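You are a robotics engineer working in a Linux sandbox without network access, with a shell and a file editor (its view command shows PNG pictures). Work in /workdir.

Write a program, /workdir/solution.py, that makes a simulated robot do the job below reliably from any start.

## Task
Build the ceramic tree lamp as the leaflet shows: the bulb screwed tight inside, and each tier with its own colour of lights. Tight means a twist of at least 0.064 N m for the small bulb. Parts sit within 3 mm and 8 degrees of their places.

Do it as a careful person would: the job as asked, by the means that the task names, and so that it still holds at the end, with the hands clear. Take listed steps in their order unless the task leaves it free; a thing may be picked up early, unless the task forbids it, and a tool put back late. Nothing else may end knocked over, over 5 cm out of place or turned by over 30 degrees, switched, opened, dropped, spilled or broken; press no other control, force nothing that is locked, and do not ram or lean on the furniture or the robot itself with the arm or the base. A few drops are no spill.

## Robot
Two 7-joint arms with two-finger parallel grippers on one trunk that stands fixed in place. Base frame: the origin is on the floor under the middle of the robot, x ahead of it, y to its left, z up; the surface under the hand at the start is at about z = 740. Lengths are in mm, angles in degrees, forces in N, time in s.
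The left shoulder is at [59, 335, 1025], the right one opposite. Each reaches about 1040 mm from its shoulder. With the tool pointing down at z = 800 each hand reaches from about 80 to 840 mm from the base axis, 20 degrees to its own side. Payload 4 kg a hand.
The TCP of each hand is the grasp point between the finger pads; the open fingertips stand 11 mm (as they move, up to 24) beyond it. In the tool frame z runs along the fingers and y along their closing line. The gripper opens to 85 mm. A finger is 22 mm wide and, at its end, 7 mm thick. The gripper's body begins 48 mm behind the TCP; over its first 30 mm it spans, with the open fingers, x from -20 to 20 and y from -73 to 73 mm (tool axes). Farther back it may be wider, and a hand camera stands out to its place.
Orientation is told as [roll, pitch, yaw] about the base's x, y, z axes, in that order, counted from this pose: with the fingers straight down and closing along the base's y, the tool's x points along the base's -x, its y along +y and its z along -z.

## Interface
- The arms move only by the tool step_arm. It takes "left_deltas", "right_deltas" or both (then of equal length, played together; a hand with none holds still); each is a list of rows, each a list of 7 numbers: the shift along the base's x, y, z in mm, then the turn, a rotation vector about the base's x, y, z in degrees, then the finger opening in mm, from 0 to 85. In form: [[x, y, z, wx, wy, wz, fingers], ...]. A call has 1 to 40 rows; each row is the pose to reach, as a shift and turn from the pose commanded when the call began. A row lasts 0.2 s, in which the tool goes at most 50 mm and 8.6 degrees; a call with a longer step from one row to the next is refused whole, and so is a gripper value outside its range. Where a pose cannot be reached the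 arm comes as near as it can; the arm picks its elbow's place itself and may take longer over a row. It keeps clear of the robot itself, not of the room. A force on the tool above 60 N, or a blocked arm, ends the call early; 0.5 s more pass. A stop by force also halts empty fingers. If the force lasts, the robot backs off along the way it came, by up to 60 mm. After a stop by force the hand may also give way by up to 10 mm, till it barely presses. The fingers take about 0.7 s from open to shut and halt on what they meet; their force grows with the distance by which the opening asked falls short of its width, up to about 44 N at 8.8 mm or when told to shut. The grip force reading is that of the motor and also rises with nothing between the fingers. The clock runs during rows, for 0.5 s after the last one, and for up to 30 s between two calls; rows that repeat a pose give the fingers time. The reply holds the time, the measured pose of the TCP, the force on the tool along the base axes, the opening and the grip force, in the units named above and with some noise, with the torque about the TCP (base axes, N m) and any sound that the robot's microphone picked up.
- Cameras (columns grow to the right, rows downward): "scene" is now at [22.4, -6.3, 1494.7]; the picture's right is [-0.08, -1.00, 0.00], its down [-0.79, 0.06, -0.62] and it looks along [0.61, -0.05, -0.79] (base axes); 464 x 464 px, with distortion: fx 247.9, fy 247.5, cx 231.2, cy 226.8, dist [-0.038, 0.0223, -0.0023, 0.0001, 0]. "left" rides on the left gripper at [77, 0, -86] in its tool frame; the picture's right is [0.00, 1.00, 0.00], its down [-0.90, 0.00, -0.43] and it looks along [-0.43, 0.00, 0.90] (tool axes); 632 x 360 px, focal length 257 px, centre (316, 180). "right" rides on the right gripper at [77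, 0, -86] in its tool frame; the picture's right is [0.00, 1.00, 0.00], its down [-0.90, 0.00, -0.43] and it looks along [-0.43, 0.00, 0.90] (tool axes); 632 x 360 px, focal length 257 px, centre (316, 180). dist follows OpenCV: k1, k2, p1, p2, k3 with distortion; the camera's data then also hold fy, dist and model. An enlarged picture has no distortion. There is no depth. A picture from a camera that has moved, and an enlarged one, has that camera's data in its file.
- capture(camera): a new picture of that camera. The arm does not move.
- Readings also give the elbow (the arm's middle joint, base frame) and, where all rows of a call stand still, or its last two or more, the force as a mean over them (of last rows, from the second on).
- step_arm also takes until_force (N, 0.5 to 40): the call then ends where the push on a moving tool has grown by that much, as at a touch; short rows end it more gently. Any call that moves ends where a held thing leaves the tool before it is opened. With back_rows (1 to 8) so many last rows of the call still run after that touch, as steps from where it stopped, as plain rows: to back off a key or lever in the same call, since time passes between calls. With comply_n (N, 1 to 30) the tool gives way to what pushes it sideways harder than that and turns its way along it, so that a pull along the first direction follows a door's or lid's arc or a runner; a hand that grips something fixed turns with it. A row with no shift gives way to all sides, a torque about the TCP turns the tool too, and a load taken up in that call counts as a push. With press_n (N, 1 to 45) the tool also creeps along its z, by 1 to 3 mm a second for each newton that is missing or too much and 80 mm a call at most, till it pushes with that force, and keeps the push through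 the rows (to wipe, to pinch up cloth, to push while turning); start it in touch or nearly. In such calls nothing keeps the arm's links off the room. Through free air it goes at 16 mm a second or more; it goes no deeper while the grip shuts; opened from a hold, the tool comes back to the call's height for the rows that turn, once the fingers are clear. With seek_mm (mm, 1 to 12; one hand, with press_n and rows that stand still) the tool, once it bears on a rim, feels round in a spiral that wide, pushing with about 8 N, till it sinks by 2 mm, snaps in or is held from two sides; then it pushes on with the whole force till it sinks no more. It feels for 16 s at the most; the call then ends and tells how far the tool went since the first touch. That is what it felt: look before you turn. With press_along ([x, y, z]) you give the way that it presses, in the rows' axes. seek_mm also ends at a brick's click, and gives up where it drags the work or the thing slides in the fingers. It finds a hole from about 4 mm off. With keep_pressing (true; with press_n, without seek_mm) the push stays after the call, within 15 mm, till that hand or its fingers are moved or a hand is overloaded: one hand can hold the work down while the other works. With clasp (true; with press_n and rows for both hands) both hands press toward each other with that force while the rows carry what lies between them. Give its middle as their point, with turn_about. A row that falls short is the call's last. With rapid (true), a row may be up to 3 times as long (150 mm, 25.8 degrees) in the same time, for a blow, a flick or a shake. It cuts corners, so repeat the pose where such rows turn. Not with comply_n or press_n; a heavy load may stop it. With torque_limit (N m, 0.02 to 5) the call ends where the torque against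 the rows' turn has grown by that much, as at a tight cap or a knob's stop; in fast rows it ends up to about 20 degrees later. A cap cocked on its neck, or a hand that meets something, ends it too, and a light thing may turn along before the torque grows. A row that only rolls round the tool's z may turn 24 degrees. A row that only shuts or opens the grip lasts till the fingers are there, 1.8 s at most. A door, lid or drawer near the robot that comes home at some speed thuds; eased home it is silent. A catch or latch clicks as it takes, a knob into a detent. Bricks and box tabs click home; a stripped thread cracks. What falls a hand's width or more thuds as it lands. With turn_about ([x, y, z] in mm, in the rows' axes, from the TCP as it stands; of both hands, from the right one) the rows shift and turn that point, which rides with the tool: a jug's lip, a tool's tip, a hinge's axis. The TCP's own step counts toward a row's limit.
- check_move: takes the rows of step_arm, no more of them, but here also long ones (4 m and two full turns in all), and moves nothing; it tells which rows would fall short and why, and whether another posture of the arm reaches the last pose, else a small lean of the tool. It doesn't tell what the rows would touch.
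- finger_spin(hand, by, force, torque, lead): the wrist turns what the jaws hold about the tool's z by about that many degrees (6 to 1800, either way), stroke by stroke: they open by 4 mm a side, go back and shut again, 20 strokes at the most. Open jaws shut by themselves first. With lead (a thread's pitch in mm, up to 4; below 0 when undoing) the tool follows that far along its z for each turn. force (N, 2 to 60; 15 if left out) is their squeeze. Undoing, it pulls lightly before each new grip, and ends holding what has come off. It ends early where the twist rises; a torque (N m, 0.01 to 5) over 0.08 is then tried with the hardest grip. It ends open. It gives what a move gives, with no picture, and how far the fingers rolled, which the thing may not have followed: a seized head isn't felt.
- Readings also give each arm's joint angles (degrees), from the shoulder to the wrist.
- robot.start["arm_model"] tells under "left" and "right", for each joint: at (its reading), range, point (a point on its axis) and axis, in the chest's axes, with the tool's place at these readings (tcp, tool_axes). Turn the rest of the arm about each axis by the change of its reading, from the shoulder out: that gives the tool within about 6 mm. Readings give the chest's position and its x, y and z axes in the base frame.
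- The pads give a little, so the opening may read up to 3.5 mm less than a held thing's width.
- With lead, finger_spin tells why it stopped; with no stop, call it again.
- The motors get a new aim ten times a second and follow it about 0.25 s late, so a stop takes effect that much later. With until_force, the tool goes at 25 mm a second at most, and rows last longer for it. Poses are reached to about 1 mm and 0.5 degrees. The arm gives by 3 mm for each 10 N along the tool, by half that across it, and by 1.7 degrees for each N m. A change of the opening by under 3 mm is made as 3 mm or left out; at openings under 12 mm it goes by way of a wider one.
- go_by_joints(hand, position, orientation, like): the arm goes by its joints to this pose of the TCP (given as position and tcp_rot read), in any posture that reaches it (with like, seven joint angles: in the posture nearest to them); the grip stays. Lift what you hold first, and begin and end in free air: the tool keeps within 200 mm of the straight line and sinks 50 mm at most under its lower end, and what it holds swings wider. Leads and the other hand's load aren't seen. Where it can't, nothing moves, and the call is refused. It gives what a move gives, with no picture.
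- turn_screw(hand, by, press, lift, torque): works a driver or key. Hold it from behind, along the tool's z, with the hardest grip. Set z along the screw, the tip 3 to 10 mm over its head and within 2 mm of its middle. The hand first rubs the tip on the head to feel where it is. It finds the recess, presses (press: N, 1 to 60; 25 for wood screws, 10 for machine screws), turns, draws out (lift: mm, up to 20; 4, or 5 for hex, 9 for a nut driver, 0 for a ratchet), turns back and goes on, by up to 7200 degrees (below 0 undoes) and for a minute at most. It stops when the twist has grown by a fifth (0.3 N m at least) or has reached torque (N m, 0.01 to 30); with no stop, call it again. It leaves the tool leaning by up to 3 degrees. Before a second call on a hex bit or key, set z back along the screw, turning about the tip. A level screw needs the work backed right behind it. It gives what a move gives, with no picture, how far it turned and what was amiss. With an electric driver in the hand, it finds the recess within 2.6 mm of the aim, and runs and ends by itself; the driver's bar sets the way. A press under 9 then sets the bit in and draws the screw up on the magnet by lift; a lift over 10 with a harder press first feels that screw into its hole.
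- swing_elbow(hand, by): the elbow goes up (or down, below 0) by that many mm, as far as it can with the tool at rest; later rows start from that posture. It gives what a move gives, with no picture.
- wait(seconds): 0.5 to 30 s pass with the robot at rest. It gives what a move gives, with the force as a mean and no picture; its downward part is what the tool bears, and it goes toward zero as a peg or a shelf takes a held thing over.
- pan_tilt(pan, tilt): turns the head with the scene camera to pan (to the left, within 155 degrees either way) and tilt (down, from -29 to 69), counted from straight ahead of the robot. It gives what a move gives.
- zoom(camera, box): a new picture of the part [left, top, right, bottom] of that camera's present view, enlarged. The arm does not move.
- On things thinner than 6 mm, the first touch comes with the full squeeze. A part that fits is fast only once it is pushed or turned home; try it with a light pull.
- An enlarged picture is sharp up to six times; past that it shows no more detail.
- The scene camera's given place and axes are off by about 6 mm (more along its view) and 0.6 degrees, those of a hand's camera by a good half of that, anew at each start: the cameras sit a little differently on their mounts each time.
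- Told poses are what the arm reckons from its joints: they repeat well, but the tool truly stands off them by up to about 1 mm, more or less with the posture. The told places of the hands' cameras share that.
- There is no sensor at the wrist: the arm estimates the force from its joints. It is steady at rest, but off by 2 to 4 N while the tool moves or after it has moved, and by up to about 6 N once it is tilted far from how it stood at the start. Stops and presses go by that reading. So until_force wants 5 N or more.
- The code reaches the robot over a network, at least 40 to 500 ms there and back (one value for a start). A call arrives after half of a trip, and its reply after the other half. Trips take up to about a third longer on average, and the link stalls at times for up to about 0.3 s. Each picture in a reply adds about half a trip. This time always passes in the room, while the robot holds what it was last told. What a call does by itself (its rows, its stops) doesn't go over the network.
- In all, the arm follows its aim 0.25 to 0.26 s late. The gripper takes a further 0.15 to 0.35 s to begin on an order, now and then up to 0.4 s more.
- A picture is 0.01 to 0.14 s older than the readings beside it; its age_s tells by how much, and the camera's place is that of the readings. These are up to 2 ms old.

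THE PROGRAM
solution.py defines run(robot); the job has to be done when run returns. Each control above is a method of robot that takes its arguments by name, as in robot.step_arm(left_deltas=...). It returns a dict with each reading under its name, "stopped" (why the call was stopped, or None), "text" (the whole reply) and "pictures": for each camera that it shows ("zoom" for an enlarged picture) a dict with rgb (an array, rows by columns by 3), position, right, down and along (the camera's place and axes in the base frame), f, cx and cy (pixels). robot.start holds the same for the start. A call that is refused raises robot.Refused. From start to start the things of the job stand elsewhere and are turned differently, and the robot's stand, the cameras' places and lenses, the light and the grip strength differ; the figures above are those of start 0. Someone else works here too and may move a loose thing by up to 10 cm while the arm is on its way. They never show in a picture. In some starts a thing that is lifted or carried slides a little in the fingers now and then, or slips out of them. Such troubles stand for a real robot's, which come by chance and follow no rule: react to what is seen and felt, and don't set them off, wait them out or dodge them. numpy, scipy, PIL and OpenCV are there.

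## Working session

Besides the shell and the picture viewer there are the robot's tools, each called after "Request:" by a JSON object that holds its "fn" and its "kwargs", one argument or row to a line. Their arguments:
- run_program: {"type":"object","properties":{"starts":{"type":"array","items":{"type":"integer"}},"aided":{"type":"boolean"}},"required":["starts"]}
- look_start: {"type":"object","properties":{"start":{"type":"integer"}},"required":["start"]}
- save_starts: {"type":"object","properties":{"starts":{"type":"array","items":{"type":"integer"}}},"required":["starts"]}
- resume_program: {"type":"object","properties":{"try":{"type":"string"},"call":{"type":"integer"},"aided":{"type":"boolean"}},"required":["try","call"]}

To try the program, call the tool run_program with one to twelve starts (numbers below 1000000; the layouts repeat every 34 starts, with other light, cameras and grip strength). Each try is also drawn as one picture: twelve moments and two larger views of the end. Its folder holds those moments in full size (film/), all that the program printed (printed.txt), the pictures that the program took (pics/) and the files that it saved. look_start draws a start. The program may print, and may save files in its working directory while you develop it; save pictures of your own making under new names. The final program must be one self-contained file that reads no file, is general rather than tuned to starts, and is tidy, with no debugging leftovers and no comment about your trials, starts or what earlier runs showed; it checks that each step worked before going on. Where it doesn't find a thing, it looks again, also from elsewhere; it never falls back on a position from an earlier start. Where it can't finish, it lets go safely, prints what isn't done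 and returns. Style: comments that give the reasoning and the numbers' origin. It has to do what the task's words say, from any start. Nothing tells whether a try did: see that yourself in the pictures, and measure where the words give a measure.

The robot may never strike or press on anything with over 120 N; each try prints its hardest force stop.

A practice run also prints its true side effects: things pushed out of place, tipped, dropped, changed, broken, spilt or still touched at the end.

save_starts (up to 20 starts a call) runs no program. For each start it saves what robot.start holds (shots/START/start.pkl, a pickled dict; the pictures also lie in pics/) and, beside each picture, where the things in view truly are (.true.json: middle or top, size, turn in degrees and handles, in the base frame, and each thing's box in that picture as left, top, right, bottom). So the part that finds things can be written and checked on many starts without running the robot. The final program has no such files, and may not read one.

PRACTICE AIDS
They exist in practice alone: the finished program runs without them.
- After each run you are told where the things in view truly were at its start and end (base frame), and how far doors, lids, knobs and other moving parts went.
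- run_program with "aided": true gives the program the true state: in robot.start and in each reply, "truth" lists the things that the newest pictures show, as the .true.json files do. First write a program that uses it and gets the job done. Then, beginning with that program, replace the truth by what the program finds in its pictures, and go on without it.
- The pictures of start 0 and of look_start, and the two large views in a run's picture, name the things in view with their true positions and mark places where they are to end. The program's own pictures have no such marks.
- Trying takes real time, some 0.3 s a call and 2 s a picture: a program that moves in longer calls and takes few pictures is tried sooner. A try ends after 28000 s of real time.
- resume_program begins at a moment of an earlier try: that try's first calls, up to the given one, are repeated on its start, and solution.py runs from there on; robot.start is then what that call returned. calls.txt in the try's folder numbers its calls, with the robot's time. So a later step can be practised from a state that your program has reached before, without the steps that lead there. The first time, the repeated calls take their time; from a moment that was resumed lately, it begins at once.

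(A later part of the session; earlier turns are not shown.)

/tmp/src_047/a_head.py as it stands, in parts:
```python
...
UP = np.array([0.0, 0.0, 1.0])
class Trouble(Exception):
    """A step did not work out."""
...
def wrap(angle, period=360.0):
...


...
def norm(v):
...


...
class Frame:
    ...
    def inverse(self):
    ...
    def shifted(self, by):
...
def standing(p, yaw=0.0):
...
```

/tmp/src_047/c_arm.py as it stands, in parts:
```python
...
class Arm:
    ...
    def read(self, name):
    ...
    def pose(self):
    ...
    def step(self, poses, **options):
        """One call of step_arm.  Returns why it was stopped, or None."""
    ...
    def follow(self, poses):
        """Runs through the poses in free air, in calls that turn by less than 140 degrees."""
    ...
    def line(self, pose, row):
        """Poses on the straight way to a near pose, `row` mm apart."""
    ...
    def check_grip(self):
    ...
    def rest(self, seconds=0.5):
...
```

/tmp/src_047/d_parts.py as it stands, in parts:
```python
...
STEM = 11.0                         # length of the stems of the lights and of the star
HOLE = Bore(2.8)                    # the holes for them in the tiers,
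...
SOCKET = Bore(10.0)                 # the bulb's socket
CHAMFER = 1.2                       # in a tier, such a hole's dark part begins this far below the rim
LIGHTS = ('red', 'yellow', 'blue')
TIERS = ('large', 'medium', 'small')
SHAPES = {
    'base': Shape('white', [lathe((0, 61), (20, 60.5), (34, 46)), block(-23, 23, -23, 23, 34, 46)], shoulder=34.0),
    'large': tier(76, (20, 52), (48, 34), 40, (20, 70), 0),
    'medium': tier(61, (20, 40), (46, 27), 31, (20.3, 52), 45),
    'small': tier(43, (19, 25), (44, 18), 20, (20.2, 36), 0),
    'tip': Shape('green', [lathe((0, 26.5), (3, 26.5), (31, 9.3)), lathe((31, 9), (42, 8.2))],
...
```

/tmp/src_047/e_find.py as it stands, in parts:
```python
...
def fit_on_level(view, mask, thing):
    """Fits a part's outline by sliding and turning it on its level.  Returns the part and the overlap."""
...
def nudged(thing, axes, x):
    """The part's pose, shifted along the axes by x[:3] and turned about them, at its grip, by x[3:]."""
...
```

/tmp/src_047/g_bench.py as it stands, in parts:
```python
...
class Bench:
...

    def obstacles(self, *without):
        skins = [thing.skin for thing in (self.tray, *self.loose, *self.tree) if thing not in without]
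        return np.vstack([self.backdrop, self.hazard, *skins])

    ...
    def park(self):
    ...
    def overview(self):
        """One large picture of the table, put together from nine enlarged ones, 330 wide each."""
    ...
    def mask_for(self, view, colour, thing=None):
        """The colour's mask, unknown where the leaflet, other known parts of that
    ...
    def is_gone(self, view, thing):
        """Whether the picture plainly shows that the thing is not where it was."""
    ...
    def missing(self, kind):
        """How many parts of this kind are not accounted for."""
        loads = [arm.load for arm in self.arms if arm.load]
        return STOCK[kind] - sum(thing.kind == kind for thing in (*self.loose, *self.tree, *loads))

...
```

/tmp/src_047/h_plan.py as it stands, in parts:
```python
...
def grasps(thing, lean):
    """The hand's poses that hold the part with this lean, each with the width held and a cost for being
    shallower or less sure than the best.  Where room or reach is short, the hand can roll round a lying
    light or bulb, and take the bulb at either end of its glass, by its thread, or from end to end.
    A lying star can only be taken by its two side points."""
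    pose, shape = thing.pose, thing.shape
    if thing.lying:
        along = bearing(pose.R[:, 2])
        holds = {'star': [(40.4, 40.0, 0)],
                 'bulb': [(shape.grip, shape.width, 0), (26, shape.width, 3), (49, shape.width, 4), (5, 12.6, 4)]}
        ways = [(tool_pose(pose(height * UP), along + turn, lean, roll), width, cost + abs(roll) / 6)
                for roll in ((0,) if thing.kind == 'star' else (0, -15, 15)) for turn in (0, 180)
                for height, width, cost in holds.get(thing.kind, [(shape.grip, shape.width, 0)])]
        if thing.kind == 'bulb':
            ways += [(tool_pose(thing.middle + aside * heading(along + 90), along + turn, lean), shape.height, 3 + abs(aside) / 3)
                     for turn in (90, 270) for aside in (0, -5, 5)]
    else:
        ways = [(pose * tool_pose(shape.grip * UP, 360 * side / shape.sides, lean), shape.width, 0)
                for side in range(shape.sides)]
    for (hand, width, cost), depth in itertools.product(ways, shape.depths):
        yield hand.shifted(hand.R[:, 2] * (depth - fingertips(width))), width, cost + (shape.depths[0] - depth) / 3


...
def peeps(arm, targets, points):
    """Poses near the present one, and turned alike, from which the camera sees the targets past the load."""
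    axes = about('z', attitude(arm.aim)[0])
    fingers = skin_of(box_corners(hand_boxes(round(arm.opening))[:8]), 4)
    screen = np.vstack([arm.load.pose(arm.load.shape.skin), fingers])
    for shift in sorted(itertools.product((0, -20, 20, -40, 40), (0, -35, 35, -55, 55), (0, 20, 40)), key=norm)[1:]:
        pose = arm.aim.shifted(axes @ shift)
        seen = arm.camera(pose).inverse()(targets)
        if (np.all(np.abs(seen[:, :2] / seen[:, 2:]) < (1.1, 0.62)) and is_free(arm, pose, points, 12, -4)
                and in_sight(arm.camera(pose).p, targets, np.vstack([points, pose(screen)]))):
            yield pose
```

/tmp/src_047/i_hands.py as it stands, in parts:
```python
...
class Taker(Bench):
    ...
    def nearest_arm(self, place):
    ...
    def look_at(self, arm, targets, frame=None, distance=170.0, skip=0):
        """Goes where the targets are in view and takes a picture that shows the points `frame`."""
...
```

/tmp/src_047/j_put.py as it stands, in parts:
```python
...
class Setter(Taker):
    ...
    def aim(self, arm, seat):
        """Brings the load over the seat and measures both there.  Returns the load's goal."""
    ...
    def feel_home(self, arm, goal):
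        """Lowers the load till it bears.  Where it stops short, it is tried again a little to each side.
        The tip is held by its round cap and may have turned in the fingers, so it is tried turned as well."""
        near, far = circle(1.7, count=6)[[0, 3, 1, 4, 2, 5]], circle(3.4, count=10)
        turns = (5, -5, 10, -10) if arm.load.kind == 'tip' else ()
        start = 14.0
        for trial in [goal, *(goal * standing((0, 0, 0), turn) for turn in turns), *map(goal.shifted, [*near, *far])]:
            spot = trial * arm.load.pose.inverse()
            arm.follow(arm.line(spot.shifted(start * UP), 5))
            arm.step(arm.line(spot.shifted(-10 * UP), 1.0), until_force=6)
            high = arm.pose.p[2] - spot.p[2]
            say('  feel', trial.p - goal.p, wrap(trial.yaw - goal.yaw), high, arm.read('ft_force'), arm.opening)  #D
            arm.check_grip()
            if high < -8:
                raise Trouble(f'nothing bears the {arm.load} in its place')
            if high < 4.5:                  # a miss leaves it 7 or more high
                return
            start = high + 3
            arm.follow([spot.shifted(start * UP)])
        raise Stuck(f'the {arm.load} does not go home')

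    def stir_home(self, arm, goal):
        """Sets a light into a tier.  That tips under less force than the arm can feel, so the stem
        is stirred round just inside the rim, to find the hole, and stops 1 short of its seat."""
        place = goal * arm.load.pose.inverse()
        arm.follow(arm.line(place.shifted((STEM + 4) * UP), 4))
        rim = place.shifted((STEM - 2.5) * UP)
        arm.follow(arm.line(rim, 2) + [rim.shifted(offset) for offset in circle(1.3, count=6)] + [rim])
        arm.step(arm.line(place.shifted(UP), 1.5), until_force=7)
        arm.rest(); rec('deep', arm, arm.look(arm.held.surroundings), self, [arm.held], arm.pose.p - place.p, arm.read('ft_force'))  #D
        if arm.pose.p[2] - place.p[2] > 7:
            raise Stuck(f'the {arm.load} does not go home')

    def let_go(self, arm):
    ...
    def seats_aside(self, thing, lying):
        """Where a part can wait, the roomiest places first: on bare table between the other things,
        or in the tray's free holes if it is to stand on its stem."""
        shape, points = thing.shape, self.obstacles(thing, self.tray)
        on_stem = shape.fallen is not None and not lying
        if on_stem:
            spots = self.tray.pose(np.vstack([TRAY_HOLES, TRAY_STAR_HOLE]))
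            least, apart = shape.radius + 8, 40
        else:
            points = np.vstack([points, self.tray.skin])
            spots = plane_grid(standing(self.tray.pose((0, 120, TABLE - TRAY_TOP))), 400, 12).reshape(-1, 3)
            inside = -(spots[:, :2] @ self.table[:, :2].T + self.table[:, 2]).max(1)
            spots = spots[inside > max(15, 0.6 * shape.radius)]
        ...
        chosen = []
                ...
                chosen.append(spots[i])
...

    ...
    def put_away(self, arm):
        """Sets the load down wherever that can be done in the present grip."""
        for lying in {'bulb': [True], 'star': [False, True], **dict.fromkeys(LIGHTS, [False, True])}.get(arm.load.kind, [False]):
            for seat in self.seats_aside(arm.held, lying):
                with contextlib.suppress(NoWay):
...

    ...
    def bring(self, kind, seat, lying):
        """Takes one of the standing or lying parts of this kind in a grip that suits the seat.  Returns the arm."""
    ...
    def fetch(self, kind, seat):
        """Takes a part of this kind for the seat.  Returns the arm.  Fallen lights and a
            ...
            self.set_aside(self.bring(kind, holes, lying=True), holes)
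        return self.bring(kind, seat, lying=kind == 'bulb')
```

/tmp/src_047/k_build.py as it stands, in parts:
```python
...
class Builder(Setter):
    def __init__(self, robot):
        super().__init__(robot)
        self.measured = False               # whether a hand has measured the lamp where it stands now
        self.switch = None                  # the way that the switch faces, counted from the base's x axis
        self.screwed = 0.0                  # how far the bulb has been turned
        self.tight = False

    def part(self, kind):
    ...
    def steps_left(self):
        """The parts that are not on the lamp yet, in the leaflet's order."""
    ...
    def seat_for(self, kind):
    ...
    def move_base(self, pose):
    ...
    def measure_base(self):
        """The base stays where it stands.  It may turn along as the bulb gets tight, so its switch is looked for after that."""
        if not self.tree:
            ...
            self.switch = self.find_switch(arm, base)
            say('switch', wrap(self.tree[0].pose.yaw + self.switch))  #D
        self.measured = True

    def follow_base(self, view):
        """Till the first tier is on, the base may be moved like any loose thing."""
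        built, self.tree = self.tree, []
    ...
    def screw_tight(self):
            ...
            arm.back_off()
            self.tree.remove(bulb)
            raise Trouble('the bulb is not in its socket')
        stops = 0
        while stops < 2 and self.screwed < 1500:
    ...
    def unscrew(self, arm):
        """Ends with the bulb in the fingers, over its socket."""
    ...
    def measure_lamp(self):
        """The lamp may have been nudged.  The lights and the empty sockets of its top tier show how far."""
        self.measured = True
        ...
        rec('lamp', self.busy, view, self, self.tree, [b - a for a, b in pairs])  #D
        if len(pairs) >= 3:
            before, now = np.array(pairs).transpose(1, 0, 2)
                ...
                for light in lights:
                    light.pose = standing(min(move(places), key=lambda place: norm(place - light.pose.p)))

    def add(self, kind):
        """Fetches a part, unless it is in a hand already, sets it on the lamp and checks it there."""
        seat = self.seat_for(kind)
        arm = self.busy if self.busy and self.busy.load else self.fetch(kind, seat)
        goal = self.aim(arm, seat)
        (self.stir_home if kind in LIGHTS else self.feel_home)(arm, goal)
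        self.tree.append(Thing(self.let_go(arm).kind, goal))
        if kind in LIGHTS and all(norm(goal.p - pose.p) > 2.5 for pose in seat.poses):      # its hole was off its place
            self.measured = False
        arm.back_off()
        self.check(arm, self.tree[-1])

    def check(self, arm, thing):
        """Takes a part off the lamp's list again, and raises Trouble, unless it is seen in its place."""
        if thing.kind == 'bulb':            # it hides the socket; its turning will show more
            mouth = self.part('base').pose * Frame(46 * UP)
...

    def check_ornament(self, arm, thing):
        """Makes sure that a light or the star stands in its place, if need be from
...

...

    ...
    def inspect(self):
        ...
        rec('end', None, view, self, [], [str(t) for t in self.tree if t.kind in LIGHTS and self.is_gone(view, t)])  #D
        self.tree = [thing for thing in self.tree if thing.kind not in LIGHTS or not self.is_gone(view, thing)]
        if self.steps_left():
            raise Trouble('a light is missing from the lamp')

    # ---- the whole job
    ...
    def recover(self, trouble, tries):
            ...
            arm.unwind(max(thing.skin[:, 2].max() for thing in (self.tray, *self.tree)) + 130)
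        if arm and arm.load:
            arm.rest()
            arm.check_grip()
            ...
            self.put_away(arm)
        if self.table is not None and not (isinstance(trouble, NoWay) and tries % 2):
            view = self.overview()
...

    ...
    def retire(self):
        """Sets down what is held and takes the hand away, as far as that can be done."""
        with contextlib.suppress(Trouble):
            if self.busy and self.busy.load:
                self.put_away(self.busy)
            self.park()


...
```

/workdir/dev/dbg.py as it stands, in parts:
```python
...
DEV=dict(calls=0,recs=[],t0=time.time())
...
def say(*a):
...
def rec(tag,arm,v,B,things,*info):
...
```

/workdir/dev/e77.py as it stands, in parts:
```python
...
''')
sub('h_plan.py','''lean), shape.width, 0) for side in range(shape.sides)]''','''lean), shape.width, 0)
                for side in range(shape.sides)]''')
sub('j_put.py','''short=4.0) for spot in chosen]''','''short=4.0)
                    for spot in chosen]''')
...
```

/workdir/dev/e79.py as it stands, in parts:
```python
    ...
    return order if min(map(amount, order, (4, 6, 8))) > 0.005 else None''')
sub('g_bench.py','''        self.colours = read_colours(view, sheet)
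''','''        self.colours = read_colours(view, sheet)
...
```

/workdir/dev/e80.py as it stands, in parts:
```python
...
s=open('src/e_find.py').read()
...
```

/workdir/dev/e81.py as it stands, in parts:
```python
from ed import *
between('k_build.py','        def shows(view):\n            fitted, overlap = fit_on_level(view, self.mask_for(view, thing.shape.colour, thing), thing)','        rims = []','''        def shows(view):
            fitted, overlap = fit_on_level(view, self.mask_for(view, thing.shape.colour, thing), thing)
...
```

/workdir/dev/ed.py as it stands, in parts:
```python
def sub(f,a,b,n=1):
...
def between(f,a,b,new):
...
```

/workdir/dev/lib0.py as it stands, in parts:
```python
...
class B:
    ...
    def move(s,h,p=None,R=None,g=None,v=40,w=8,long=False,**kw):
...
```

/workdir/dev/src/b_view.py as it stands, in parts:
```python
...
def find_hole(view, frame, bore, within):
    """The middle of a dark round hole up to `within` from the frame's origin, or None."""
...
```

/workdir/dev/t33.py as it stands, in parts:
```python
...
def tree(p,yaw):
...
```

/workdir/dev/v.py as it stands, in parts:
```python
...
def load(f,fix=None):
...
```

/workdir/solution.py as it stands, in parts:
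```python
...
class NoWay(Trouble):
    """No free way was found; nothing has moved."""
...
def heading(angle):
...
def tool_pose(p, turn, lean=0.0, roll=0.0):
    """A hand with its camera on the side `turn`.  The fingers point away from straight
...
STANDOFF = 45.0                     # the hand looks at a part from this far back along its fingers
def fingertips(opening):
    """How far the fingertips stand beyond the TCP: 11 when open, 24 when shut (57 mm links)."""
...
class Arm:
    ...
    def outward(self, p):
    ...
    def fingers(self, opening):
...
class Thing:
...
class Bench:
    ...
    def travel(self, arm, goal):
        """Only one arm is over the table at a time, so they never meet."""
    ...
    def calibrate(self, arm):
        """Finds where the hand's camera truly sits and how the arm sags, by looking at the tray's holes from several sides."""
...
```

```bash
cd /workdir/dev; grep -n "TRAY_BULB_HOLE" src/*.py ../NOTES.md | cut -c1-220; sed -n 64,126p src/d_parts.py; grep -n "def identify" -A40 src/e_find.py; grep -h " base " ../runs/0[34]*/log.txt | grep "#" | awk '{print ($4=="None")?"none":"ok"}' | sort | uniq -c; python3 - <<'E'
import glob,re,collections
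c=collections.Counter()
for f in sorted(glob.glob('../runs/0[34]*/log.txt')):
    L=open(f).read().split('\n')
    for i,l in enumerate(L):
        if ' put ' in l and ('light' in l or 'star' in l):
            t=[]
            for m in L[i+1:i+8]:
                if 'feel' in m or 'deep' in m: break
                r=re.search(r'(mouth2?) (\S+)',m)
                if r: t.append(r[1]+(' None' if 'None' in m else ' ok'))
            c[('star ' if 'star' in l else '')+' | '.join(t)]+=1
print(c)
E
```

```text
src/d_parts.py:90:TRAY_BULB_HOLE = np.array([-158.0, 0, 0])
src/e_find.py:10:        hole, rim = (view.sample(view.pale, pose(TRAY_BULB_HOLE + circle(r))[None]).mean() for r in (4, 14))
SOCKET = Bore(10.0)                 # the bulb's socket
CHAMFER = 1.2                       # in a tier, such a hole's dark part begins this far below the rim
LIGHTS = ('red', 'yellow', 'blue')
TIERS = ('large', 'medium', 'small')
SHAPES = {
    'base': Shape('white', [lathe((0, 61), (20, 60.5), (34, 46)), block(-23, 23, -23, 23, 34, 46)], shoulder=34.0),
    'large': tier(76, (20, 52), (48, 34), 40, (20, 70), 0),
    'medium': tier(61, (20, 40), (46, 27), 31, (20.3, 52), 45),
    'small': tier(43, (19, 25), (44, 18), 20, (20.2, 36), 0),
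    'tip': Shape('green', [lathe((0, 26.5), (3, 26.5), (31, 9.3)), lathe((31, 9), (42, 8.2))],
                 holes=np.array([42 * UP]), bore=CAP_HOLE, width=18.0, grip=37, depths=(6, 4), sides=8),
    'star': Shape('yellow', [lathe((0, 2.3), (1, 2.5), (STEM, 2.5)), lathe((STEM, 5.7), (24, 5.7))]
                  + [star_point(72 * i) for i in range(5)], width=12.0, grip=34, depths=(8, 4), sides=2,
                  fallen=about('x', 90)),
    'bulb': Shape('white', [lathe((0, 3.3), (3, 6.3), (16.7, 6.3)),
                            lathe((16.7, 6.8), (24, 10.9), (45.5, 10.9), (56.4, 6.2), (59, 0.5))],
                  width=21.6, grip=35, depths=(8, 6, 4, 2), sides=24, fallen=about('y', -90)),
    **{colour: Shape(colour, [lathe((0, 2.3), (1, 2.5), (STEM, 2.5)),
                              lathe((10.5, 6.2), (20, 6.6), (24, 5.8), (29, 4.3), (33, 2.6), (37, 0.6))],
                     width=12.4, grip=19, depths=(5.5, 3.5, 2), sides=24, fallen=about('y', -90))
       for colour in LIGHTS},
    # The wooden tray has its origin in its top face, amid the twelve holes, and x towards the star.
    'tray': Shape(None, [block(-185, 185, -44, 44, -18, 0)]),
}
TRAY_TOP = TABLE + 18
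TRAY_HOLES = np.array([(43.0 * (i - 2.5), y, 0) for i in range(6) for y in (-21.5, 21.5)])
TRAY_BULB_HOLE = np.array([-158.0, 0, 0])
TRAY_STAR_HOLE = np.array([162.0, 0, 0])
STOCK = {kind: 4 if kind in LIGHTS else 1 for kind in SHAPES if kind != 'tray'}


class Thing:
    def __init__(self, kind, pose):
        self.kind, self.shape, self.pose = kind, SHAPES[kind], pose

    def __str__(self):
        return self.kind + (' light' if self.kind in LIGHTS else ' tier' if self.kind in TIERS else '')

    @property
    def lying(self):
        return self.shape.fallen is not None and self.pose.tilt > 20

    @property
    def aslant(self):
        """Whether it is a tier or the tip that leans on something."""
        return self.shape.fallen is None and self.pose.tilt > 2

    @property
    def middle(self):
        return self.pose(UP * self.shape.height / 2)

    @property
    def pieces(self):
        return [self.pose(piece) for piece in self.shape.pieces]

    @property
    def skin(self):
        return self.pose(self.shape.skin)

    @property
    def surroundings(self):
        """Points that frame the thing with some room to spare."""
        return np.vstack([self.skin + offset for offset in 8 * np.vstack([np.eye(3), -np.eye(3)])])
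85:def identify(view, mask, uv, kinds, tray):
86-    """Which of these kinds of part shows at a pixel, and how it rests on the table or the tray.
87-    Returns the part and how well its outline overlaps the mask."""
88-    def resting(kind, R, level):
89-        shape = SHAPES[kind]
90-        foot = level - (np.vstack(shape.pieces) @ R[2]).min()
91-        offset = R[:, 2] * shape.height * (0.6 if kind in ('star', *LIGHTS) else 0.4 if kind in TIERS else 0.5)
92-        return Thing(kind, Frame(view.at_height(uv, foot + offset[2]) - offset, R))
93-
94-    def trial(kind, R):
95-        thing = resting(kind, R, TABLE)
96-        over_tray = resting(kind, R, TRAY_TOP - STEM * (not thing.lying))
97-        if kind in ('star', 'bulb', *LIGHTS) and np.all(np.abs(tray.inverse()(over_tray.middle)[:2]) < (185, 40)):
98-            thing = over_tray
99-        return fit_on_level(view, mask, thing)
100-
101-    upright = [trial(kind, about('z', tray.yaw + way)) for kind in kinds if kind != 'bulb'
102-               for way in ((0, 60, 120) if kind == 'star' else (0,))]
103-    thing, overlap = max(upright, key=lambda fit: fit[1], default=(None, 0.0))
104-    if thing and thing.kind == 'star' and norm(tray(TRAY_STAR_HOLE) - thing.pose(STEM * UP)) < 10:
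105-        return Thing('star', standing(tray(TRAY_STAR_HOLE) - STEM * UP, thing.pose.yaw)), max(overlap, 0.7)
106-    if overlap < 0.85:
107-        fallen = [trial(kind, about('z', way) @ SHAPES[kind].fallen) for kind in kinds
108-                  if SHAPES[kind].fallen is not None for way in range(0, 360, 60)]
109-        other, better = max(fallen, key=lambda fit: fit[1], default=(None, 0.0))
110-        if better > overlap + 0.08:
111-            return other, better
112-    return thing, overlap
113-
114-
115-def fit_tier(view, kind, near, within):
116-    """A level tier by the holes of its sockets."""
117-    pattern = SHAPES[kind].holes
118-    pose, _ = find_pattern(view, standing(near.p + pattern[0, 2] * UP), SHAPES[kind].radius + within, HOLE,
119-                           pattern, lambda pose: 1 - norm(pose.p - near.p) / within)
120-    if pose is None or norm(pose.p - near.p) > within:
121-        return None
122-    return standing(pose.p, near.yaw + wrap(pose.yaw - near.yaw, 90))
123-
124-
125-def crossings(rays):
     16 none
    128 ok
Counter({'mouth ok': 637, '': 22, 'star mouth ok': 21, 'star mouth None | mouth2 ok': 19, 'mouth None | mouth2 ok': 7, 'mouth None': 2})
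```

```bash
cd /workdir/dev; grep -H "#[0-9]* base " ../runs/0[34]*/log.txt | grep None | cut -c1-120 | head -20; grep -h "#[0-9]* base " ../runs/0[34]*/log.txt | wc -l;  grep -h "#[0-9]* socket " ../runs/0[34]*/log.txt | awk '{print $4}' | sort | uniq -c | sort -rn | head -4
```

```text
../runs/030_start378/log.txt:  460   #19 base None None
../runs/030_start378/log.txt:  489   #21 base None None
../runs/030_start378/log.txt:  518   #23 base None None
../runs/030_start378/log.txt:  546   #25 base None None
../runs/030_start378/log.txt:  574   #27 base None None
../runs/030_start378/log.txt:  601   #29 base None None
../runs/030_start378/log.txt:  629   #31 base None None
../runs/030_start378/log.txt:  656   #33 base None None
../runs/030_start384/log.txt:  452   #19 base None None
../runs/030_start384/log.txt:  480   #21 base None None
../runs/030_start384/log.txt:  507   #23 base None None
../runs/030_start384/log.txt:  533   #25 base None None
../runs/030_start384/log.txt:  560   #27 base None None
../runs/030_start384/log.txt:  587   #29 base None None
../runs/030_start384/log.txt:  613   #31 base None None
../runs/030_start384/log.txt:  639   #33 base None None
144
     63 None
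      1 [658.4
```

```bash
cd /workdir/dev; cat > e83.py <<'E'
from ed import *
sub('h_plan.py','itertools.product((0, -20, 20, -40, 40), (0, -35, 35, -55, 55), (0, 20, 40))','itertools.product((0, -20, 20, -40, 40, -80), (0, -35, 35, -55, 55, -90, 90), (0, 20, 40))')
sub('j_put.py','''        start = 14.0
        for trial in''','''        start = 14.0
        if arm.step(arm.line((goal * arm.load.pose.inverse()).shifted(start * UP), 5), until_force=10):
            arm.follow(arm.line(arm.aim.shifted(20 * UP), 5))
            arm.check_grip()
            raise Trouble(f'the {arm.load} met something on its way down')
        for trial in''')
sub('j_put.py','''            spot = trial * arm.load.pose.inverse()
            arm.follow(arm.line(spot.shifted(start * UP), 5))
''','''            spot = trial * arm.load.pose.inverse()
            if trial is not goal:
                arm.follow(arm.line(spot.shifted(start * UP), 5))
''')
sub('j_put.py','''        if arm.pose.p[2] - place.p[2] > 7:
''','''        if arm.pose.p[2] - place.p[2] > 7:
            arm.follow(arm.line(place.shifted((STEM + 15) * UP), 2))
''')
sub('j_put.py','''        or in the tray's free holes if it is to stand on its stem."""''','''        or in the tray's free holes if it is a light or the star and is to stand."""''')
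sub('j_put.py',"on_stem = shape.fallen is not None and not lying","on_stem = thing.kind in ('star', *LIGHTS) and not lying")
sub('j_put.py','''        for lying in {'bulb': [True], 'star': [False, True], **dict.fromkeys(LIGHTS, [False, True])}.get(arm.load.kind, [False]):
''','''        for lying in [True, False] if arm.load.kind == 'bulb' else [False] if arm.load.shape.fallen is None else [False, True]:
''')
sub('j_put.py',"return self.bring(kind, seat, lying=kind == 'bulb')","return self.bring(kind, seat, lying=kind == 'bulb' and things[0].lying)")
sub('g_bench.py','''    def obstacles(self, *without):''','''    @property
    def holder(self):
        """The arm that holds a part, or None."""
        return next((arm for arm in self.arms if arm.load), None)

    def obstacles(self, *without):''')
sub('g_bench.py','''        loads = [arm.load for arm in self.arms if arm.load]
''','''        loads = [self.holder.load] if self.holder else []
''')
sub('k_build.py','''        """The base stays where it stands.  It may turn along as the bulb gets tight, so its switch is looked for after that."""''',
'''        """Measures the base from above, which also shows whether the bulb has missed its socket.  The base is
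        built on where it stands.  It may turn along as the bulb gets tight, so its switch is looked for after that."""''')
sub('k_build.py','''            say('switch', wrap(self.tree[0].pose.yaw + self.switch))  #D
''','''            say('switch', wrap(self.tree[0].pose.yaw + self.switch))  #D
        elif len(self.tree) > 1 and find_hole(view, standing(pose(46 * UP)), SOCKET, 4) is not None:
            self.tree.pop()
            raise Trouble('the bulb is not in its socket')
''')
sub('k_build.py','''            self.tree.remove(bulb)
            raise Trouble('the bulb is not in its socket')
        stops = 0''','''            self.measured = False
            raise Trouble('the fingers did not close on the bulb')
        stops = 0''')
between('k_build.py','''        """The lamp may have been nudged.''','''        if len(pairs) >= 3:''','''        """The lamp may have been nudged: the lights and the empty sockets of its top tier show how far.
        That tier may also have tipped under one light's stem, and thrown another light out."""
        self.measured = True
        tier = [thing for thing in self.tree if thing.kind in TIERS][-1]
        lights = [thing for thing in self.tree if thing.kind == self.colours[TIERS.index(tier.kind)]]
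        places, depth = tier.pose(tier.shape.sockets - STEM * UP), (STEM - CHAMFER) * UP
        tops, pairs, thrown = places + SHAPES['red'].height * UP, [], []
        try:
            view = self.look_at(self.nearest_arm(tier.pose(90 * UP)), tops, np.vstack([tier.surroundings, tops]))
        except NoWay:
            return
        for place in places:
            light = next((light for light in lights if norm(light.pose.p - place) < 15), None)
            fitted, overlap = fit_on_level(view, self.mask_for(view, light.kind, light), light) if light else (None, 0.0)
            if overlap > 0.7:
                pairs.append((place, fitted.pose.p))
            elif (hole := find_hole(view, standing(place + depth), HOLE, 12)) is not None:
                pairs.append((place, hole - depth))
                if light and self.is_gone(view, light):
                    thrown.append(light)
        rec('lamp', self.busy, view, self, self.tree, [b - a for a, b in pairs], len(thrown))  #D
''')
sub('k_build.py','''                    light.pose = standing(min(move(places), key=lambda place: norm(place - light.pose.p)))
''','''                    light.pose = standing(min(move(places), key=lambda place: norm(place - light.pose.p)))
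        self.strike_off(thrown)

    def strike_off(self, lights):
        """Takes any lights that have come out again off the lamp's list, and then raises Trouble."""
        if lights:
            self.tree = [thing for thing in self.tree if thing not in lights]
            raise Trouble(f'a {lights[0]} has come out of the lamp')
''')
sub('k_build.py',"arm = self.busy if self.busy and self.busy.load else self.fetch(kind, seat)","arm = self.holder or self.fetch(kind, seat)")
sub('k_build.py','''        if kind in LIGHTS and all(norm(goal.p - pose.p) > 2.5 for pose in seat.poses):      # its hole was off its place
            self.measured = False
''','''        if kind in LIGHTS and (kind not in self.steps_left() or all(norm(goal.p - pose.p) > 2.5 for pose in seat.poses)):
            self.measured = False           # the tier is full, or the hole was off its place
''')
between('k_build.py','''        if thing.kind == 'bulb':            # it hides the socket''','''    def check_ornament''','''        if thing.kind == 'bulb':
            self.measured = False
            self.measure_base()
        else:
            (self.check_ornament if thing.shape.holes is None else self.check_tier)(arm, thing)

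''')
sub('k_build.py','''        self.tree = [thing for thing in self.tree if thing.kind not in LIGHTS or not self.is_gone(view, thing)]
        if self.steps_left():
            raise Trouble('a light is missing from the lamp')
''','''        self.strike_off([thing for thing in self.tree if thing.kind in LIGHTS and self.is_gone(view, thing)])
''')
between('k_build.py','''        if arm and arm.load:
            arm.rest()''','''        if self.table is not None and not''','''        if arm := self.holder:
            arm.rest()
            arm.check_grip()
            if isinstance(trouble, Stuck) and arm.load.kind == 'tip':       # its square is hard to see
                arm.load.pose = arm.load.pose * standing((0, 0, 0), 45)
            if not isinstance(trouble, NoWay):
                if len(self.tree) <= 2:
                    self.follow_base(self.overview())
                if tries % 2 and self.measured and arm.load.kind == self.steps_left()[0]:
                    return
            self.put_away(arm)
''')
sub('k_build.py','''        with contextlib.suppress(Trouble):
            if self.busy and self.busy.load:
                self.put_away(self.busy)
            self.park()
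''','''        for _ in range(2):
            with contextlib.suppress(Trouble):
                if self.holder:
                    self.put_away(self.holder)
                return self.park()
''')
E
cat ed.py; python3 e83.py && ./build.sh && diff -r /tmp/src_047 src | grep -c '^[<>]'; grep -n "def measure_lamp" -A44 src/k_build.py | tail -24; cat stop2.py drop.py; cat dbg.py | head -60
```

```text
def sub(f,a,b,n=1):
    f='/workdir/dev/'+(f if '/' in f or f in ('dbg.py','v.py') else 'src/'+f); s=open(f).read(); assert s.count(a)==n,(f,a,s.count(a)); open(f,'w').write(s.replace(a,b))
def between(f,a,b,new):
    f='/workdir/dev/src/'+f; s=open(f).read(); assert s.count(a)==1,(a,s.count(a)); i=s.index(a); j=s.index(b,i+1) if b else len(s); open(f,'w').write(s[:i]+new+s[j:])
102
177-        rec('lamp', self.busy, view, self, self.tree, [b - a for a, b in pairs], len(thrown))  #D
178-        if len(pairs) >= 3:
179-            before, now = np.array(pairs).transpose(1, 0, 2)
180-            move = level_move(before, now)
181-            if np.abs(move(before) - now).max() < 1.2 < np.abs(move(before) - before).max():    # more than the lights' play
182-                say('nudged', move(tier.pose.p) - tier.pose.p, move.yaw)  #D
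183-                for thing in self.tree:
184-                    thing.pose = move * thing.pose
185-                for light in lights:
186-                    light.pose = standing(min(move(places), key=lambda place: norm(place - light.pose.p)))
187-        self.strike_off(thrown)
188-
189-    def strike_off(self, lights):
190-        """Takes any lights that have come out again off the lamp's list, and then raises Trouble."""
191-        if lights:
192-            self.tree = [thing for thing in self.tree if thing not in lights]
193-            raise Trouble(f'a {lights[0]} has come out of the lamp')
194-
195-    def add(self, kind):
196-        """Fetches a part, unless it is in a hand already, sets it on the lamp and checks it there."""
197-        seat = self.seat_for(kind)
198-        arm = self.holder or self.fetch(kind, seat)
199-        goal = self.aim(arm, seat)
200-        (self.stir_home if kind in LIGHTS else self.feel_home)(arm, goal)
_sl = Builder.steps_left
Builder.steps_left = lambda s: [] if _sl(s)[:1] == ['small'] else _sl(s)
Builder.inspect = lambda s: None

# ---- DEV: drops parts on purpose to exercise the recovery
def drop_hook(choose):
    travel=Bench.travel; state={}
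    def t2(s,arm,goal):
        if 'plan' not in state:
            state['plan']=choose(np.random.default_rng(int(abs(sum(s.link.robot.start['left_position'])+sum(s.link.robot.start['pictures']['scene']['position']))*100) if not RESUME else SEED)); say('DROP plan',str(state['plan']))
        if arm.load and arm.load.kind in state['plan'] and s.tree and norm((goal*arm.load.pose).p[:2]-s.tree[0].pose.p[:2])<80:
            back=state['plan'].pop(arm.load.kind)
            poses=route(arm,goal,s.obstacles()); fine=[arm.aim]
            for p in poses: fine+=arm.between(fine[-1],p,12)
            here=next(p for p in fine if norm((p.p-goal.p)[:2])<=back+0.5)
            k=next(i for i,p in enumerate(poses) if norm((p.p-goal.p)[:2])<=back+0.5)
            arm.follow(poses[:k]+[here]); say('DROP',arm.load,back,arm.held.pose.p)
            arm.fingers(arm.opening+10); arm.grip=0.0
            arm.follow(poses[k:k+2]); arm.rest(1); arm.check_grip()
        return travel(s,arm,goal)
    Bench.travel=t2
SEED=0


# ---- DEV helpers
import sys,pickle,time,os
np.set_printoptions(precision=1,suppress=True,linewidth=200)
DEV=dict(calls=0,recs=[],t0=time.time())
def fmt(x):
    if isinstance(x,(float,np.floating)): return f'{x:.2f}'
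    if isinstance(x,np.ndarray): return '['+' '.join(f'{v:.1f}' for v in x.ravel())+']'
    if isinstance(x,(tuple,list)): return '('+' '.join(map(fmt,x))+')'
    return str(x)
def say(*a):
    print(f"{DEV['link'].readings['time']:5.0f}" if 'link' in DEV else '',*map(fmt,a))
def begin(robot):
    sys.stdout=open('log.txt','w',buffering=1); os.makedirs('rec',exist_ok=True); DEV['jf']=open('joints.txt','w',buffering=1)
    init=Link.__init__
    def i2(s,r): init(s,r); DEV['link']=s
    Link.__init__=i2
    call=Link.call
    def c2(s,control,**k):
        r=call(s,control,**k); DEV['calls']+=1
        if control in('step_arm','swing_elbow','go_by_joints','finger_spin'):
            side=k.get('hand') or ('left' if 'left_deltas' in k else 'right'); DEV['jf'].write(f"{DEV['calls']} {control} {side} {r[side+'_joint angles']} {r[side+'_position']}\n")
        if 'out of reach' in r['text']: say('   REACH',[l for l in r['text'].split('\n') if 'out of reach' in l])
        for l in r['text'].split('\n'):
            if 'heard' in l: say('   HEARD',l)
        if r.get('stopped') and 'until_force' not in k and control!='finger_spin': say('   STOP',control,r['stopped'])
        return r
    Link.call=c2
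def pack(t): return (t.kind,t.pose.p,t.pose.R)
def rec(tag,arm,v,B,things,*info):
    n=len(DEV['recs']); say(f'  #{n}',tag,*info)
    cv2.imwrite(f'rec/{n}.jpg',v.rgb[:,:,::-1],[cv2.IMWRITE_JPEG_QUALITY,95,cv2.IMWRITE_JPEG_SAMPLING_FACTOR,cv2.IMWRITE_JPEG_SAMPLING_FACTOR_444])
    DEV['recs'].append(dict(n=n,tag=tag,view=dict(position=v.told.p,right=v.told.R[:,0],down=v.told.R[:,1],along=v.told.R[:,2],f=v.f,cx=v.middle[0]+.5,cy=v.middle[1]+.5),
        camera=(v.camera.p,v.camera.R),white=v.white,side=arm and arm.side,hand=arm and (arm.pose.p,arm.pose.R),opening=arm and arm.opening,load=arm and arm.load and pack(arm.load),
        things=[pack(t) for t in things],tree=[pack(t) for t in B.tree],loose=[pack(t) for t in B.loose],tray=pack(B.tray),info=fmt(info)))
    pickle.dump(dict(recs=DEV['recs'],leaflet=B.leaflet,backdrop=B.backdrop,table=getattr(B,'table',None),centre=B.centre,colours=B.colours,switch=B.switch),open('recs.pkl','wb'))
def truth(B,name):
    T=B.link.readings.get('truth') or []; T=T['things'] if isinstance(T,dict) else T
    return [{k:t[k] for k in ('centre','yaw','tilt','foot_top_z') if k in t} for t in T if name in t['name']]
def txt(B,arm=None):
    other={'left':'right','right':'left'}.get((arm or B.busy or B.arms[0]).side)
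    return ' | '.join(l for l in B.link.readings['text'].split('\n') if not any(k in l for k in ('joint angles','elbow:','chest','head pan','truth',other+'_','time:')))
def finish(B):
    say('END real',time.time()-DEV['t0'],'cpu',time.process_time())
    if B.tree and B.steps_left():
        try:
            v=B.head_look(np.vstack([t.skin for t in B.tree])); rec('end',None,v,B,[])
        except Exception as e: say('no end picture',e)
def checkpoint(B):
    def flat(x):
        if isinstance(x,Frame): return ('F',x.p,x.R)
        if isinstance(x,Thing): return ('T',x.kind,flat(x.pose))
        if isinstance(x,Arm): return ('A',x.side)
        if isinstance(x,list): return ('L',[flat(y) for y in x])
        if isinstance(x,tuple): return ('U',[flat(y) for y in x])
        return ('V',x)
    st=dict(B={k:flat(v) for k,v in B.__dict__.items() if k not in('link','arms','clear_the_view')},arms=[{k:flat(v) for k,v in a.__dict__.items() if k!='link'} for a in B.arms],model=B.link.robot.start.get('arm_model'))
    os.makedirs('cp',exist_ok=True); pickle.dump(st,open(f"cp/{DEV['calls']}.pkl",'wb')); say('== step',(B.steps_left()+['end'])[0],'after call',DEV['calls'])
def resumed(robot):
```

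```bash
cd /workdir/dev; cat > e84.py <<'E'
from ed import *
sub('k_build.py','''        for _ in range(2):
            with contextlib.suppress(Trouble):
                if self.holder:
                    self.put_away(self.holder)
                return self.park()
''','''        with contextlib.suppress(Trouble):
            if self.holder:
                self.put_away(self.holder)
        with contextlib.suppress(Trouble):
            self.park()
''')
E
python3 e84.py; cat > fake1.py <<'E'
# DEV: wrong beliefs, to exercise the recovery
_once=set()
def once(k):
    return k not in _once and not _once.add(k)
def _rng(s): return np.random.default_rng(int(abs(sum(s.link.robot.start['pictures']['scene']['position']))*100)+len(_once))
_fetch=Builder.fetch
_seat=Builder.seat_for
def fetch2(s,kind,seat):
    arm=_fetch(s,kind,seat)
    if kind in ('bulb','large') and once(kind):
        r=_rng(s); d=r.uniform(20,60)*heading(r.uniform(0,360)); say('FAKE move',kind,d)
        s.move_base(s.tree[0].pose.shifted(d)); seat.poses[:]=[p.shifted(d) for p in seat.poses]
    return arm
Builder.fetch=fetch2
_add=Builder.add
def add2(s,kind):
    if kind in LIGHTS and s.steps_left().count(kind)==3 and once(kind):
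        seat=s.seat_for(kind); say('FAKE light'); t=next(t for t in s.loose if t.kind==kind)
        s.loose.remove(t); s.hazard=t.skin; s.tree.append(Thing(kind,seat.poses[0])); return
    _add(s,kind)
Builder.add=add2
_st=Builder.screw_tight
def st2(s):
    if _rng(s).random()<0.6 and once('unscrew'):
        bulb=s.part('bulb'); place=bulb.pose((29+fingertips(bulb.shape.width))*UP); arm=s.nearest_arm(place)
        if arm.white is None: s.calibrate(arm)
        arm.grip=42; grasp=tool_pose(place,arm.outward(place)); s.travel(arm,grasp.shifted(STANDOFF*UP)); arm.step(arm.line(grasp,4),until_force=10); arm.fingers(0.0)
        say('FAKE unscrew'); s.unscrew(arm); raise NoWay('fake')
    _once.add('unscrew'); _st(s)
Builder.screw_tight=st2
E
./build.sh fake1.py stop2.py 2>&1 | tail -3; cat build.sh; tail -30 ../solution.py | head -8
```

```text
cat: fake1.py: No such file or directory
cat: stop2.py: No such file or directory
#!/bin/bash
# build.sh            -> dev build (with #D lines and dbg.py) ; build.sh final -> clean build ; other args are appended
cd /workdir
if [ "$1" = final ]; then cat dev/src/*.py | grep -v '  #D$' > solution.py; else cat dev/src/*.py dev/dbg.py "$@" > solution.py; fi
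python3 -m py_compile solution.py
    return [{k:t[k] for k in ('centre','yaw','tilt','foot_top_z') if k in t} for t in T if name in t['name']]
def txt(B,arm=None):
    other={'left':'right','right':'left'}.get((arm or B.busy or B.arms[0]).side)
    return ' | '.join(l for l in B.link.readings['text'].split('\n') if not any(k in l for k in ('joint angles','elbow:','chest','head pan','truth',other+'_','time:')))
def finish(B):
    say('END real',time.time()-DEV['t0'],'cpu',time.process_time())
    if B.tree and B.steps_left():
        try:
```

```bash
cd /workdir; dev/build.sh dev/fake1.py dev/stop2.py; tail -3 solution.py; cat dev/dig.sh
```

```text
_sl = Builder.steps_left
Builder.steps_left = lambda s: [] if _sl(s)[:1] == ['small'] else _sl(s)
Builder.inspect = lambda s: None
#!/bin/bash
for d in /workdir/runs/$1_start*; do echo "== ${d##*start}: $(grep -h -e Trying -e Given -e built -e 'make room' -e 'pull out' -e nudged -e HEARD -e REACH -e ' STOP' -e switch $d/log.txt | sed 's/Trying again: //; s/  */ /g' | cut -c1-70 | uniq | head -14 | tr '\n' '|')"; done
```

Request:
{"fn": "run_program", "kwargs": {
  "starts": [374,386,388,417]
}}

```text
start 374: the program ran to its end; ended at 844 s after 448 calls; force stops 0; side effects: none; picture: runs/055_start374/film.png
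truly, at the start (base frame, mm): lamp base middle [698.0, -122.0, 763.0], turned -134.0 degrees; large tree tier middle [857.0, 6.0, 770.0], turned 5.0 degrees; red twist light middle [422.0, -84.0, 758.0], turned 122.0 degrees; red twist light middle [637.0, -239.0, 758.0], turned -33.0 degrees; red twist light middle [756.0, 132.0, 758.0], turned -130.0 degrees; red twist light middle [805.0, 167.0, 758.0], turned 35.0 degrees; medium tree tier middle [573.0, -322.0, 769.0], turned 138.0 degrees; yellow twist light middle [783.0, -202.0, 758.0], turned -106.0 degrees; yellow twist light middle [704.0, -246.0, 758.0], turned -66.0 degrees; yellow twist light middle [366.0, -132.0, 758.0], turned 110.0 degrees; yellow twist light middle [513.0, -232.0, 758.0], turned 171.0 degrees; small tree tier middle [385.0, -220.0, 768.0], turned 39.0 degrees; blue twist light middle [588.0, 15.0, 765.0], turned -135.0 degrees; blue twist light middle [450.0, -327.0, 758.0], turned -145.0 degrees; blue twist light middle [611.0, -174.0, 758.0], turned -149.0 degrees; blue twist light middle [568.0, -184.0, 758.0], turned -42.0 degrees
truly, at the end (base frame, mm): lamp base middle [698.0, -123.0, 763.0], turned 23.0 degrees; large tree tier middle [857.0, 6.0, 770.0], turned 5.0 degrees; red twist light middle [422.0, -84.0, 758.0], turned 122.0 degrees; red twist light middle [637.0, -239.0, 758.0], turned -33.0 degrees; red twist light middle [756.0, 132.0, 758.0], turned -130.0 degrees; red twist light middle [805.0, 167.0, 758.0], turned 35.0 degrees; medium tree tier middle [573.0, -322.0, 769.0], turned 138.0 degrees; yellow twist light middle [783.0, -202.0, 758.0], turned -106.0 degrees; yellow twist light middle [704.0, -246.0, 758.0], turned -66.0 degrees; yellow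 twist light middle [366.0, -132.0, 758.0], turned 110.0 degrees; yellow twist light middle [513.0, -232.0, 758.0], turned 171.0 degrees; small tree tier middle [385.0, -220.0, 768.0], turned 39.0 degrees; blue twist light middle [588.0, 15.0, 765.0], turned -135.0 degrees; blue twist light middle [450.0, -327.0, 758.0], turned -145.0 degrees; blue twist light middle [611.0, -174.0, 758.0], turned -149.0 degrees; blue twist light middle [568.0, -184.0, 758.0], turned -42.0 degrees

start 386: the program ran to its end; ended at 945 s after 485 calls; force stops 0; side effects: none; picture: runs/055_start386/film.png
truly, at the start (base frame, mm): lamp base middle [658.0, -97.0, 763.0], turned 137.0 degrees; large tree tier middle [860.0, 58.0, 770.0], turned 63.0 degrees; red twist light middle [798.0, -56.0, 758.0], turned -69.0 degrees; red twist light middle [449.0, 2.0, 758.0], turned 165.0 degrees; red twist light middle [815.0, -104.0, 758.0], turned -48.0 degrees; medium tree tier middle [580.0, -258.0, 769.0], turned -132.0 degrees; yellow twist light middle [585.0, 163.0, 758.0], turned -92.0 degrees; yellow twist light middle [495.0, 65.0, 758.0], turned -95.0 degrees; yellow twist light middle [533.0, 109.0, 758.0], turned 121.0 degrees; yellow twist light middle [561.0, 137.0, 758.0], turned -109.0 degrees; small tree tier middle [406.0, -206.0, 768.0], turned -139.0 degrees; blue twist light middle [369.0, -130.0, 758.0], turned -29.0 degrees; blue twist light middle [416.0, -28.0, 758.0], turned 63.0 degrees; blue twist light middle [668.0, 42.0, 758.0], turned -179.0 degrees; tree tip middle [734.0, 190.0, 761.0], turned 64.0 degrees; star middle [438.0, -95.0, 774.0], turned -135.0 degrees
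truly, at the end (base frame, mm): lamp base middle [657.0, -100.0, 763.0], turned -60.0 degrees; large tree tier middle [860.0, 58.0, 770.0], turned 63.0 degrees; red twist light middle [798.0, -56.0, 758.0], turned -69.0 degrees; red twist light middle [449.0, 2.0, 758.0], turned 165.0 degrees; red twist light middle [815.0, -104.0, 758.0], turned -48.0 degrees; red twist light middle [717.0, 1.0, 758.0], turned -63.0 degrees; medium tree tier middle [580.0, -258.0, 769.0], turned -132.0 degrees; yellow twist light middle [585.0, 163.0, 758.0], turned -92.0 degrees; yellow twist light middle [495.0, 65.0, 758.0], turned -95.0 degrees; yellow twist light middle [533.0, 109.0, 758.0], turned 121.0 degrees; yellow twist light middle [561.0, 137.0, 758.0], turned -109.0 degrees; small tree tier middle [406.0, -206.0, 768.0], turned -139.0 degrees; blue twist light middle [369.0, -130.0, 758.0], turned -29.0 degrees; blue twist light middle [351.0, -160.0, 758.0], turned 138.0 degrees; blue twist light middle [416.0, -28.0, 758.0], turned 63.0 degrees; blue twist light middle [668.0, 42.0, 758.0], turned -179.0 degrees

start 388: the program ran to its end; ended at 898 s after 487 calls; force stops 0; side effects: none; picture: runs/055_start388/film.png
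truly, at the start (base frame, mm): lamp base middle [667.0, -80.0, 763.0], turned -133.0 degrees; large tree tier middle [812.0, 34.0, 770.0], turned -132.0 degrees; red twist light middle [421.0, -3.0, 758.0], turned 26.0 degrees; red twist light middle [672.0, 216.0, 758.0], turned -176.0 degrees; red twist light middle [464.0, 37.0, 758.0], turned -62.0 degrees; red twist light middle [643.0, -222.0, 758.0], turned 60.0 degrees; medium tree tier middle [548.0, -180.0, 769.0], turned -129.0 degrees; yellow twist light middle [862.0, 141.0, 758.0], turned -65.0 degrees; yellow twist light middle [372.0, -128.0, 758.0], turned 39.0 degrees; yellow twist light middle [521.0, 88.0, 758.0], turned 26.0 degrees; yellow twist light middle [559.0, 127.0, 758.0], turned -91.0 degrees; small tree tier middle [403.0, -270.0, 768.0], turned 14.0 degrees; blue twist light middle [374.0, -66.0, 758.0], turned -119.0 degrees; blue twist light middle [348.0, -166.0, 758.0], turned 158.0 degrees; blue twist light middle [595.0, -302.0, 758.0], turned 33.0 degrees; blue twist light middle [492.0, -71.0, 765.0], turned -135.0 degrees
truly, at the end (base frame, mm): lamp base middle [667.0, -80.0, 763.0], turned -134.0 degrees; large tree tier middle [668.0, -80.0, 804.0], turned -44.0 degrees; red twist light middle [618.0, -31.0, 801.0], turned 96.0 degrees; red twist light middle [672.0, 216.0, 758.0], turned -176.0 degrees; red twist light middle [619.0, -130.0, 801.0], turned -48.0 degrees; red twist light middle [717.0, -30.0, 801.0], turned 76.0 degrees; medium tree tier middle [668.0, -80.0, 851.0], turned -135.0 degrees; yellow twist light middle [720.0, -79.0, 849.0], turned -142.0 degrees; yellow twist light middle [616.0, -80.0, 849.0], turned 12.0 degrees; yellow twist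 light middle [521.0, 88.0, 758.0], turned 26.0 degrees; yellow twist light middle [668.0, -28.0, 849.0], turned 15.0 degrees; small tree tier middle [403.0, -270.0, 768.0], turned 14.0 degrees; blue twist light middle [374.0, -66.0, 758.0], turned -119.0 degrees; blue twist light middle [348.0, -166.0, 758.0], turned 158.0 degrees; blue twist light middle [595.0, -302.0, 758.0], turned 33.0 degrees; blue twist light middle [492.0, -71.0, 765.0], turned -135.0 degrees

start 417: the program ran to its end; ended at 875 s after 449 calls; force stops 0; side effects: none; picture: runs/055_start417/film.png
truly, at the start (base frame, mm): lamp base middle [605.0, -112.0, 763.0], turned -130.0 degrees; large tree tier middle [776.0, -4.0, 770.0], turned -140.0 degrees; red twist light middle [654.0, 146.0, 758.0], turned -139.0 degrees; red twist light middle [631.0, -253.0, 758.0], turned 46.0 degrees; red twist light middle [395.0, -200.0, 758.0], turned -83.0 degrees; red twist light middle [318.0, -172.0, 758.0], turned -105.0 degrees; medium tree tier middle [506.0, -254.0, 769.0], turned -134.0 degrees; yellow twist light middle [442.0, 6.0, 758.0], turned 162.0 degrees; yellow twist light middle [477.0, 39.0, 758.0], turned -104.0 degrees; yellow twist light middle [383.0, -40.0, 758.0], turned -44.0 degrees; yellow twist light middle [828.0, 94.0, 758.0], turned 140.0 degrees; small tree tier middle [374.0, -302.0, 768.0], turned -131.0 degrees; blue twist light middle [668.0, 216.0, 758.0], turned -59.0 degrees; blue twist light middle [507.0, 80.0, 758.0], turned -29.0 degrees; blue twist light middle [337.0, -208.0, 758.0], turned -12.0 degrees; blue twist light middle [346.0, -152.0, 758.0], turned 28.0 degrees
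truly, at the end (base frame, mm): lamp base middle [606.0, -113.0, 763.0], turned -150.0 degrees; large tree tier middle [606.0, -113.0, 804.0], turned -150.0 degrees; red twist light middle [654.0, 146.0, 758.0], turned -139.0 degrees; red twist light middle [667.0, -78.0, 801.0], turned 61.0 degrees; red twist light middle [545.0, -147.0, 801.0], turned -83.0 degrees; red twist light middle [571.0, -52.0, 801.0], turned -45.0 degrees; medium tree tier middle [606.0, -113.0, 851.0], turned -150.0 degrees; yellow twist light middle [556.0, -100.0, 849.0], turned 179.0 degrees; yellow twist light middle [619.0, -63.0, 849.0], turned -179.0 degrees; yellow twist light middle [592.0, -163.0, 849.0], turned -14.0 degrees; yellow twist light middle [828.0, 94.0, 758.0], turned 140.0 degrees; small tree tier middle [374.0, -302.0, 768.0], turned -131.0 degrees; blue twist light middle [668.0, 216.0, 758.0], turned -59.0 degrees; blue twist light middle [507.0, 80.0, 758.0], turned -29.0 degrees; blue twist light middle [337.0, -208.0, 758.0], turned -12.0 degrees; blue twist light middle [346.0, -152.0, 758.0], turned 28.0 degrees
```

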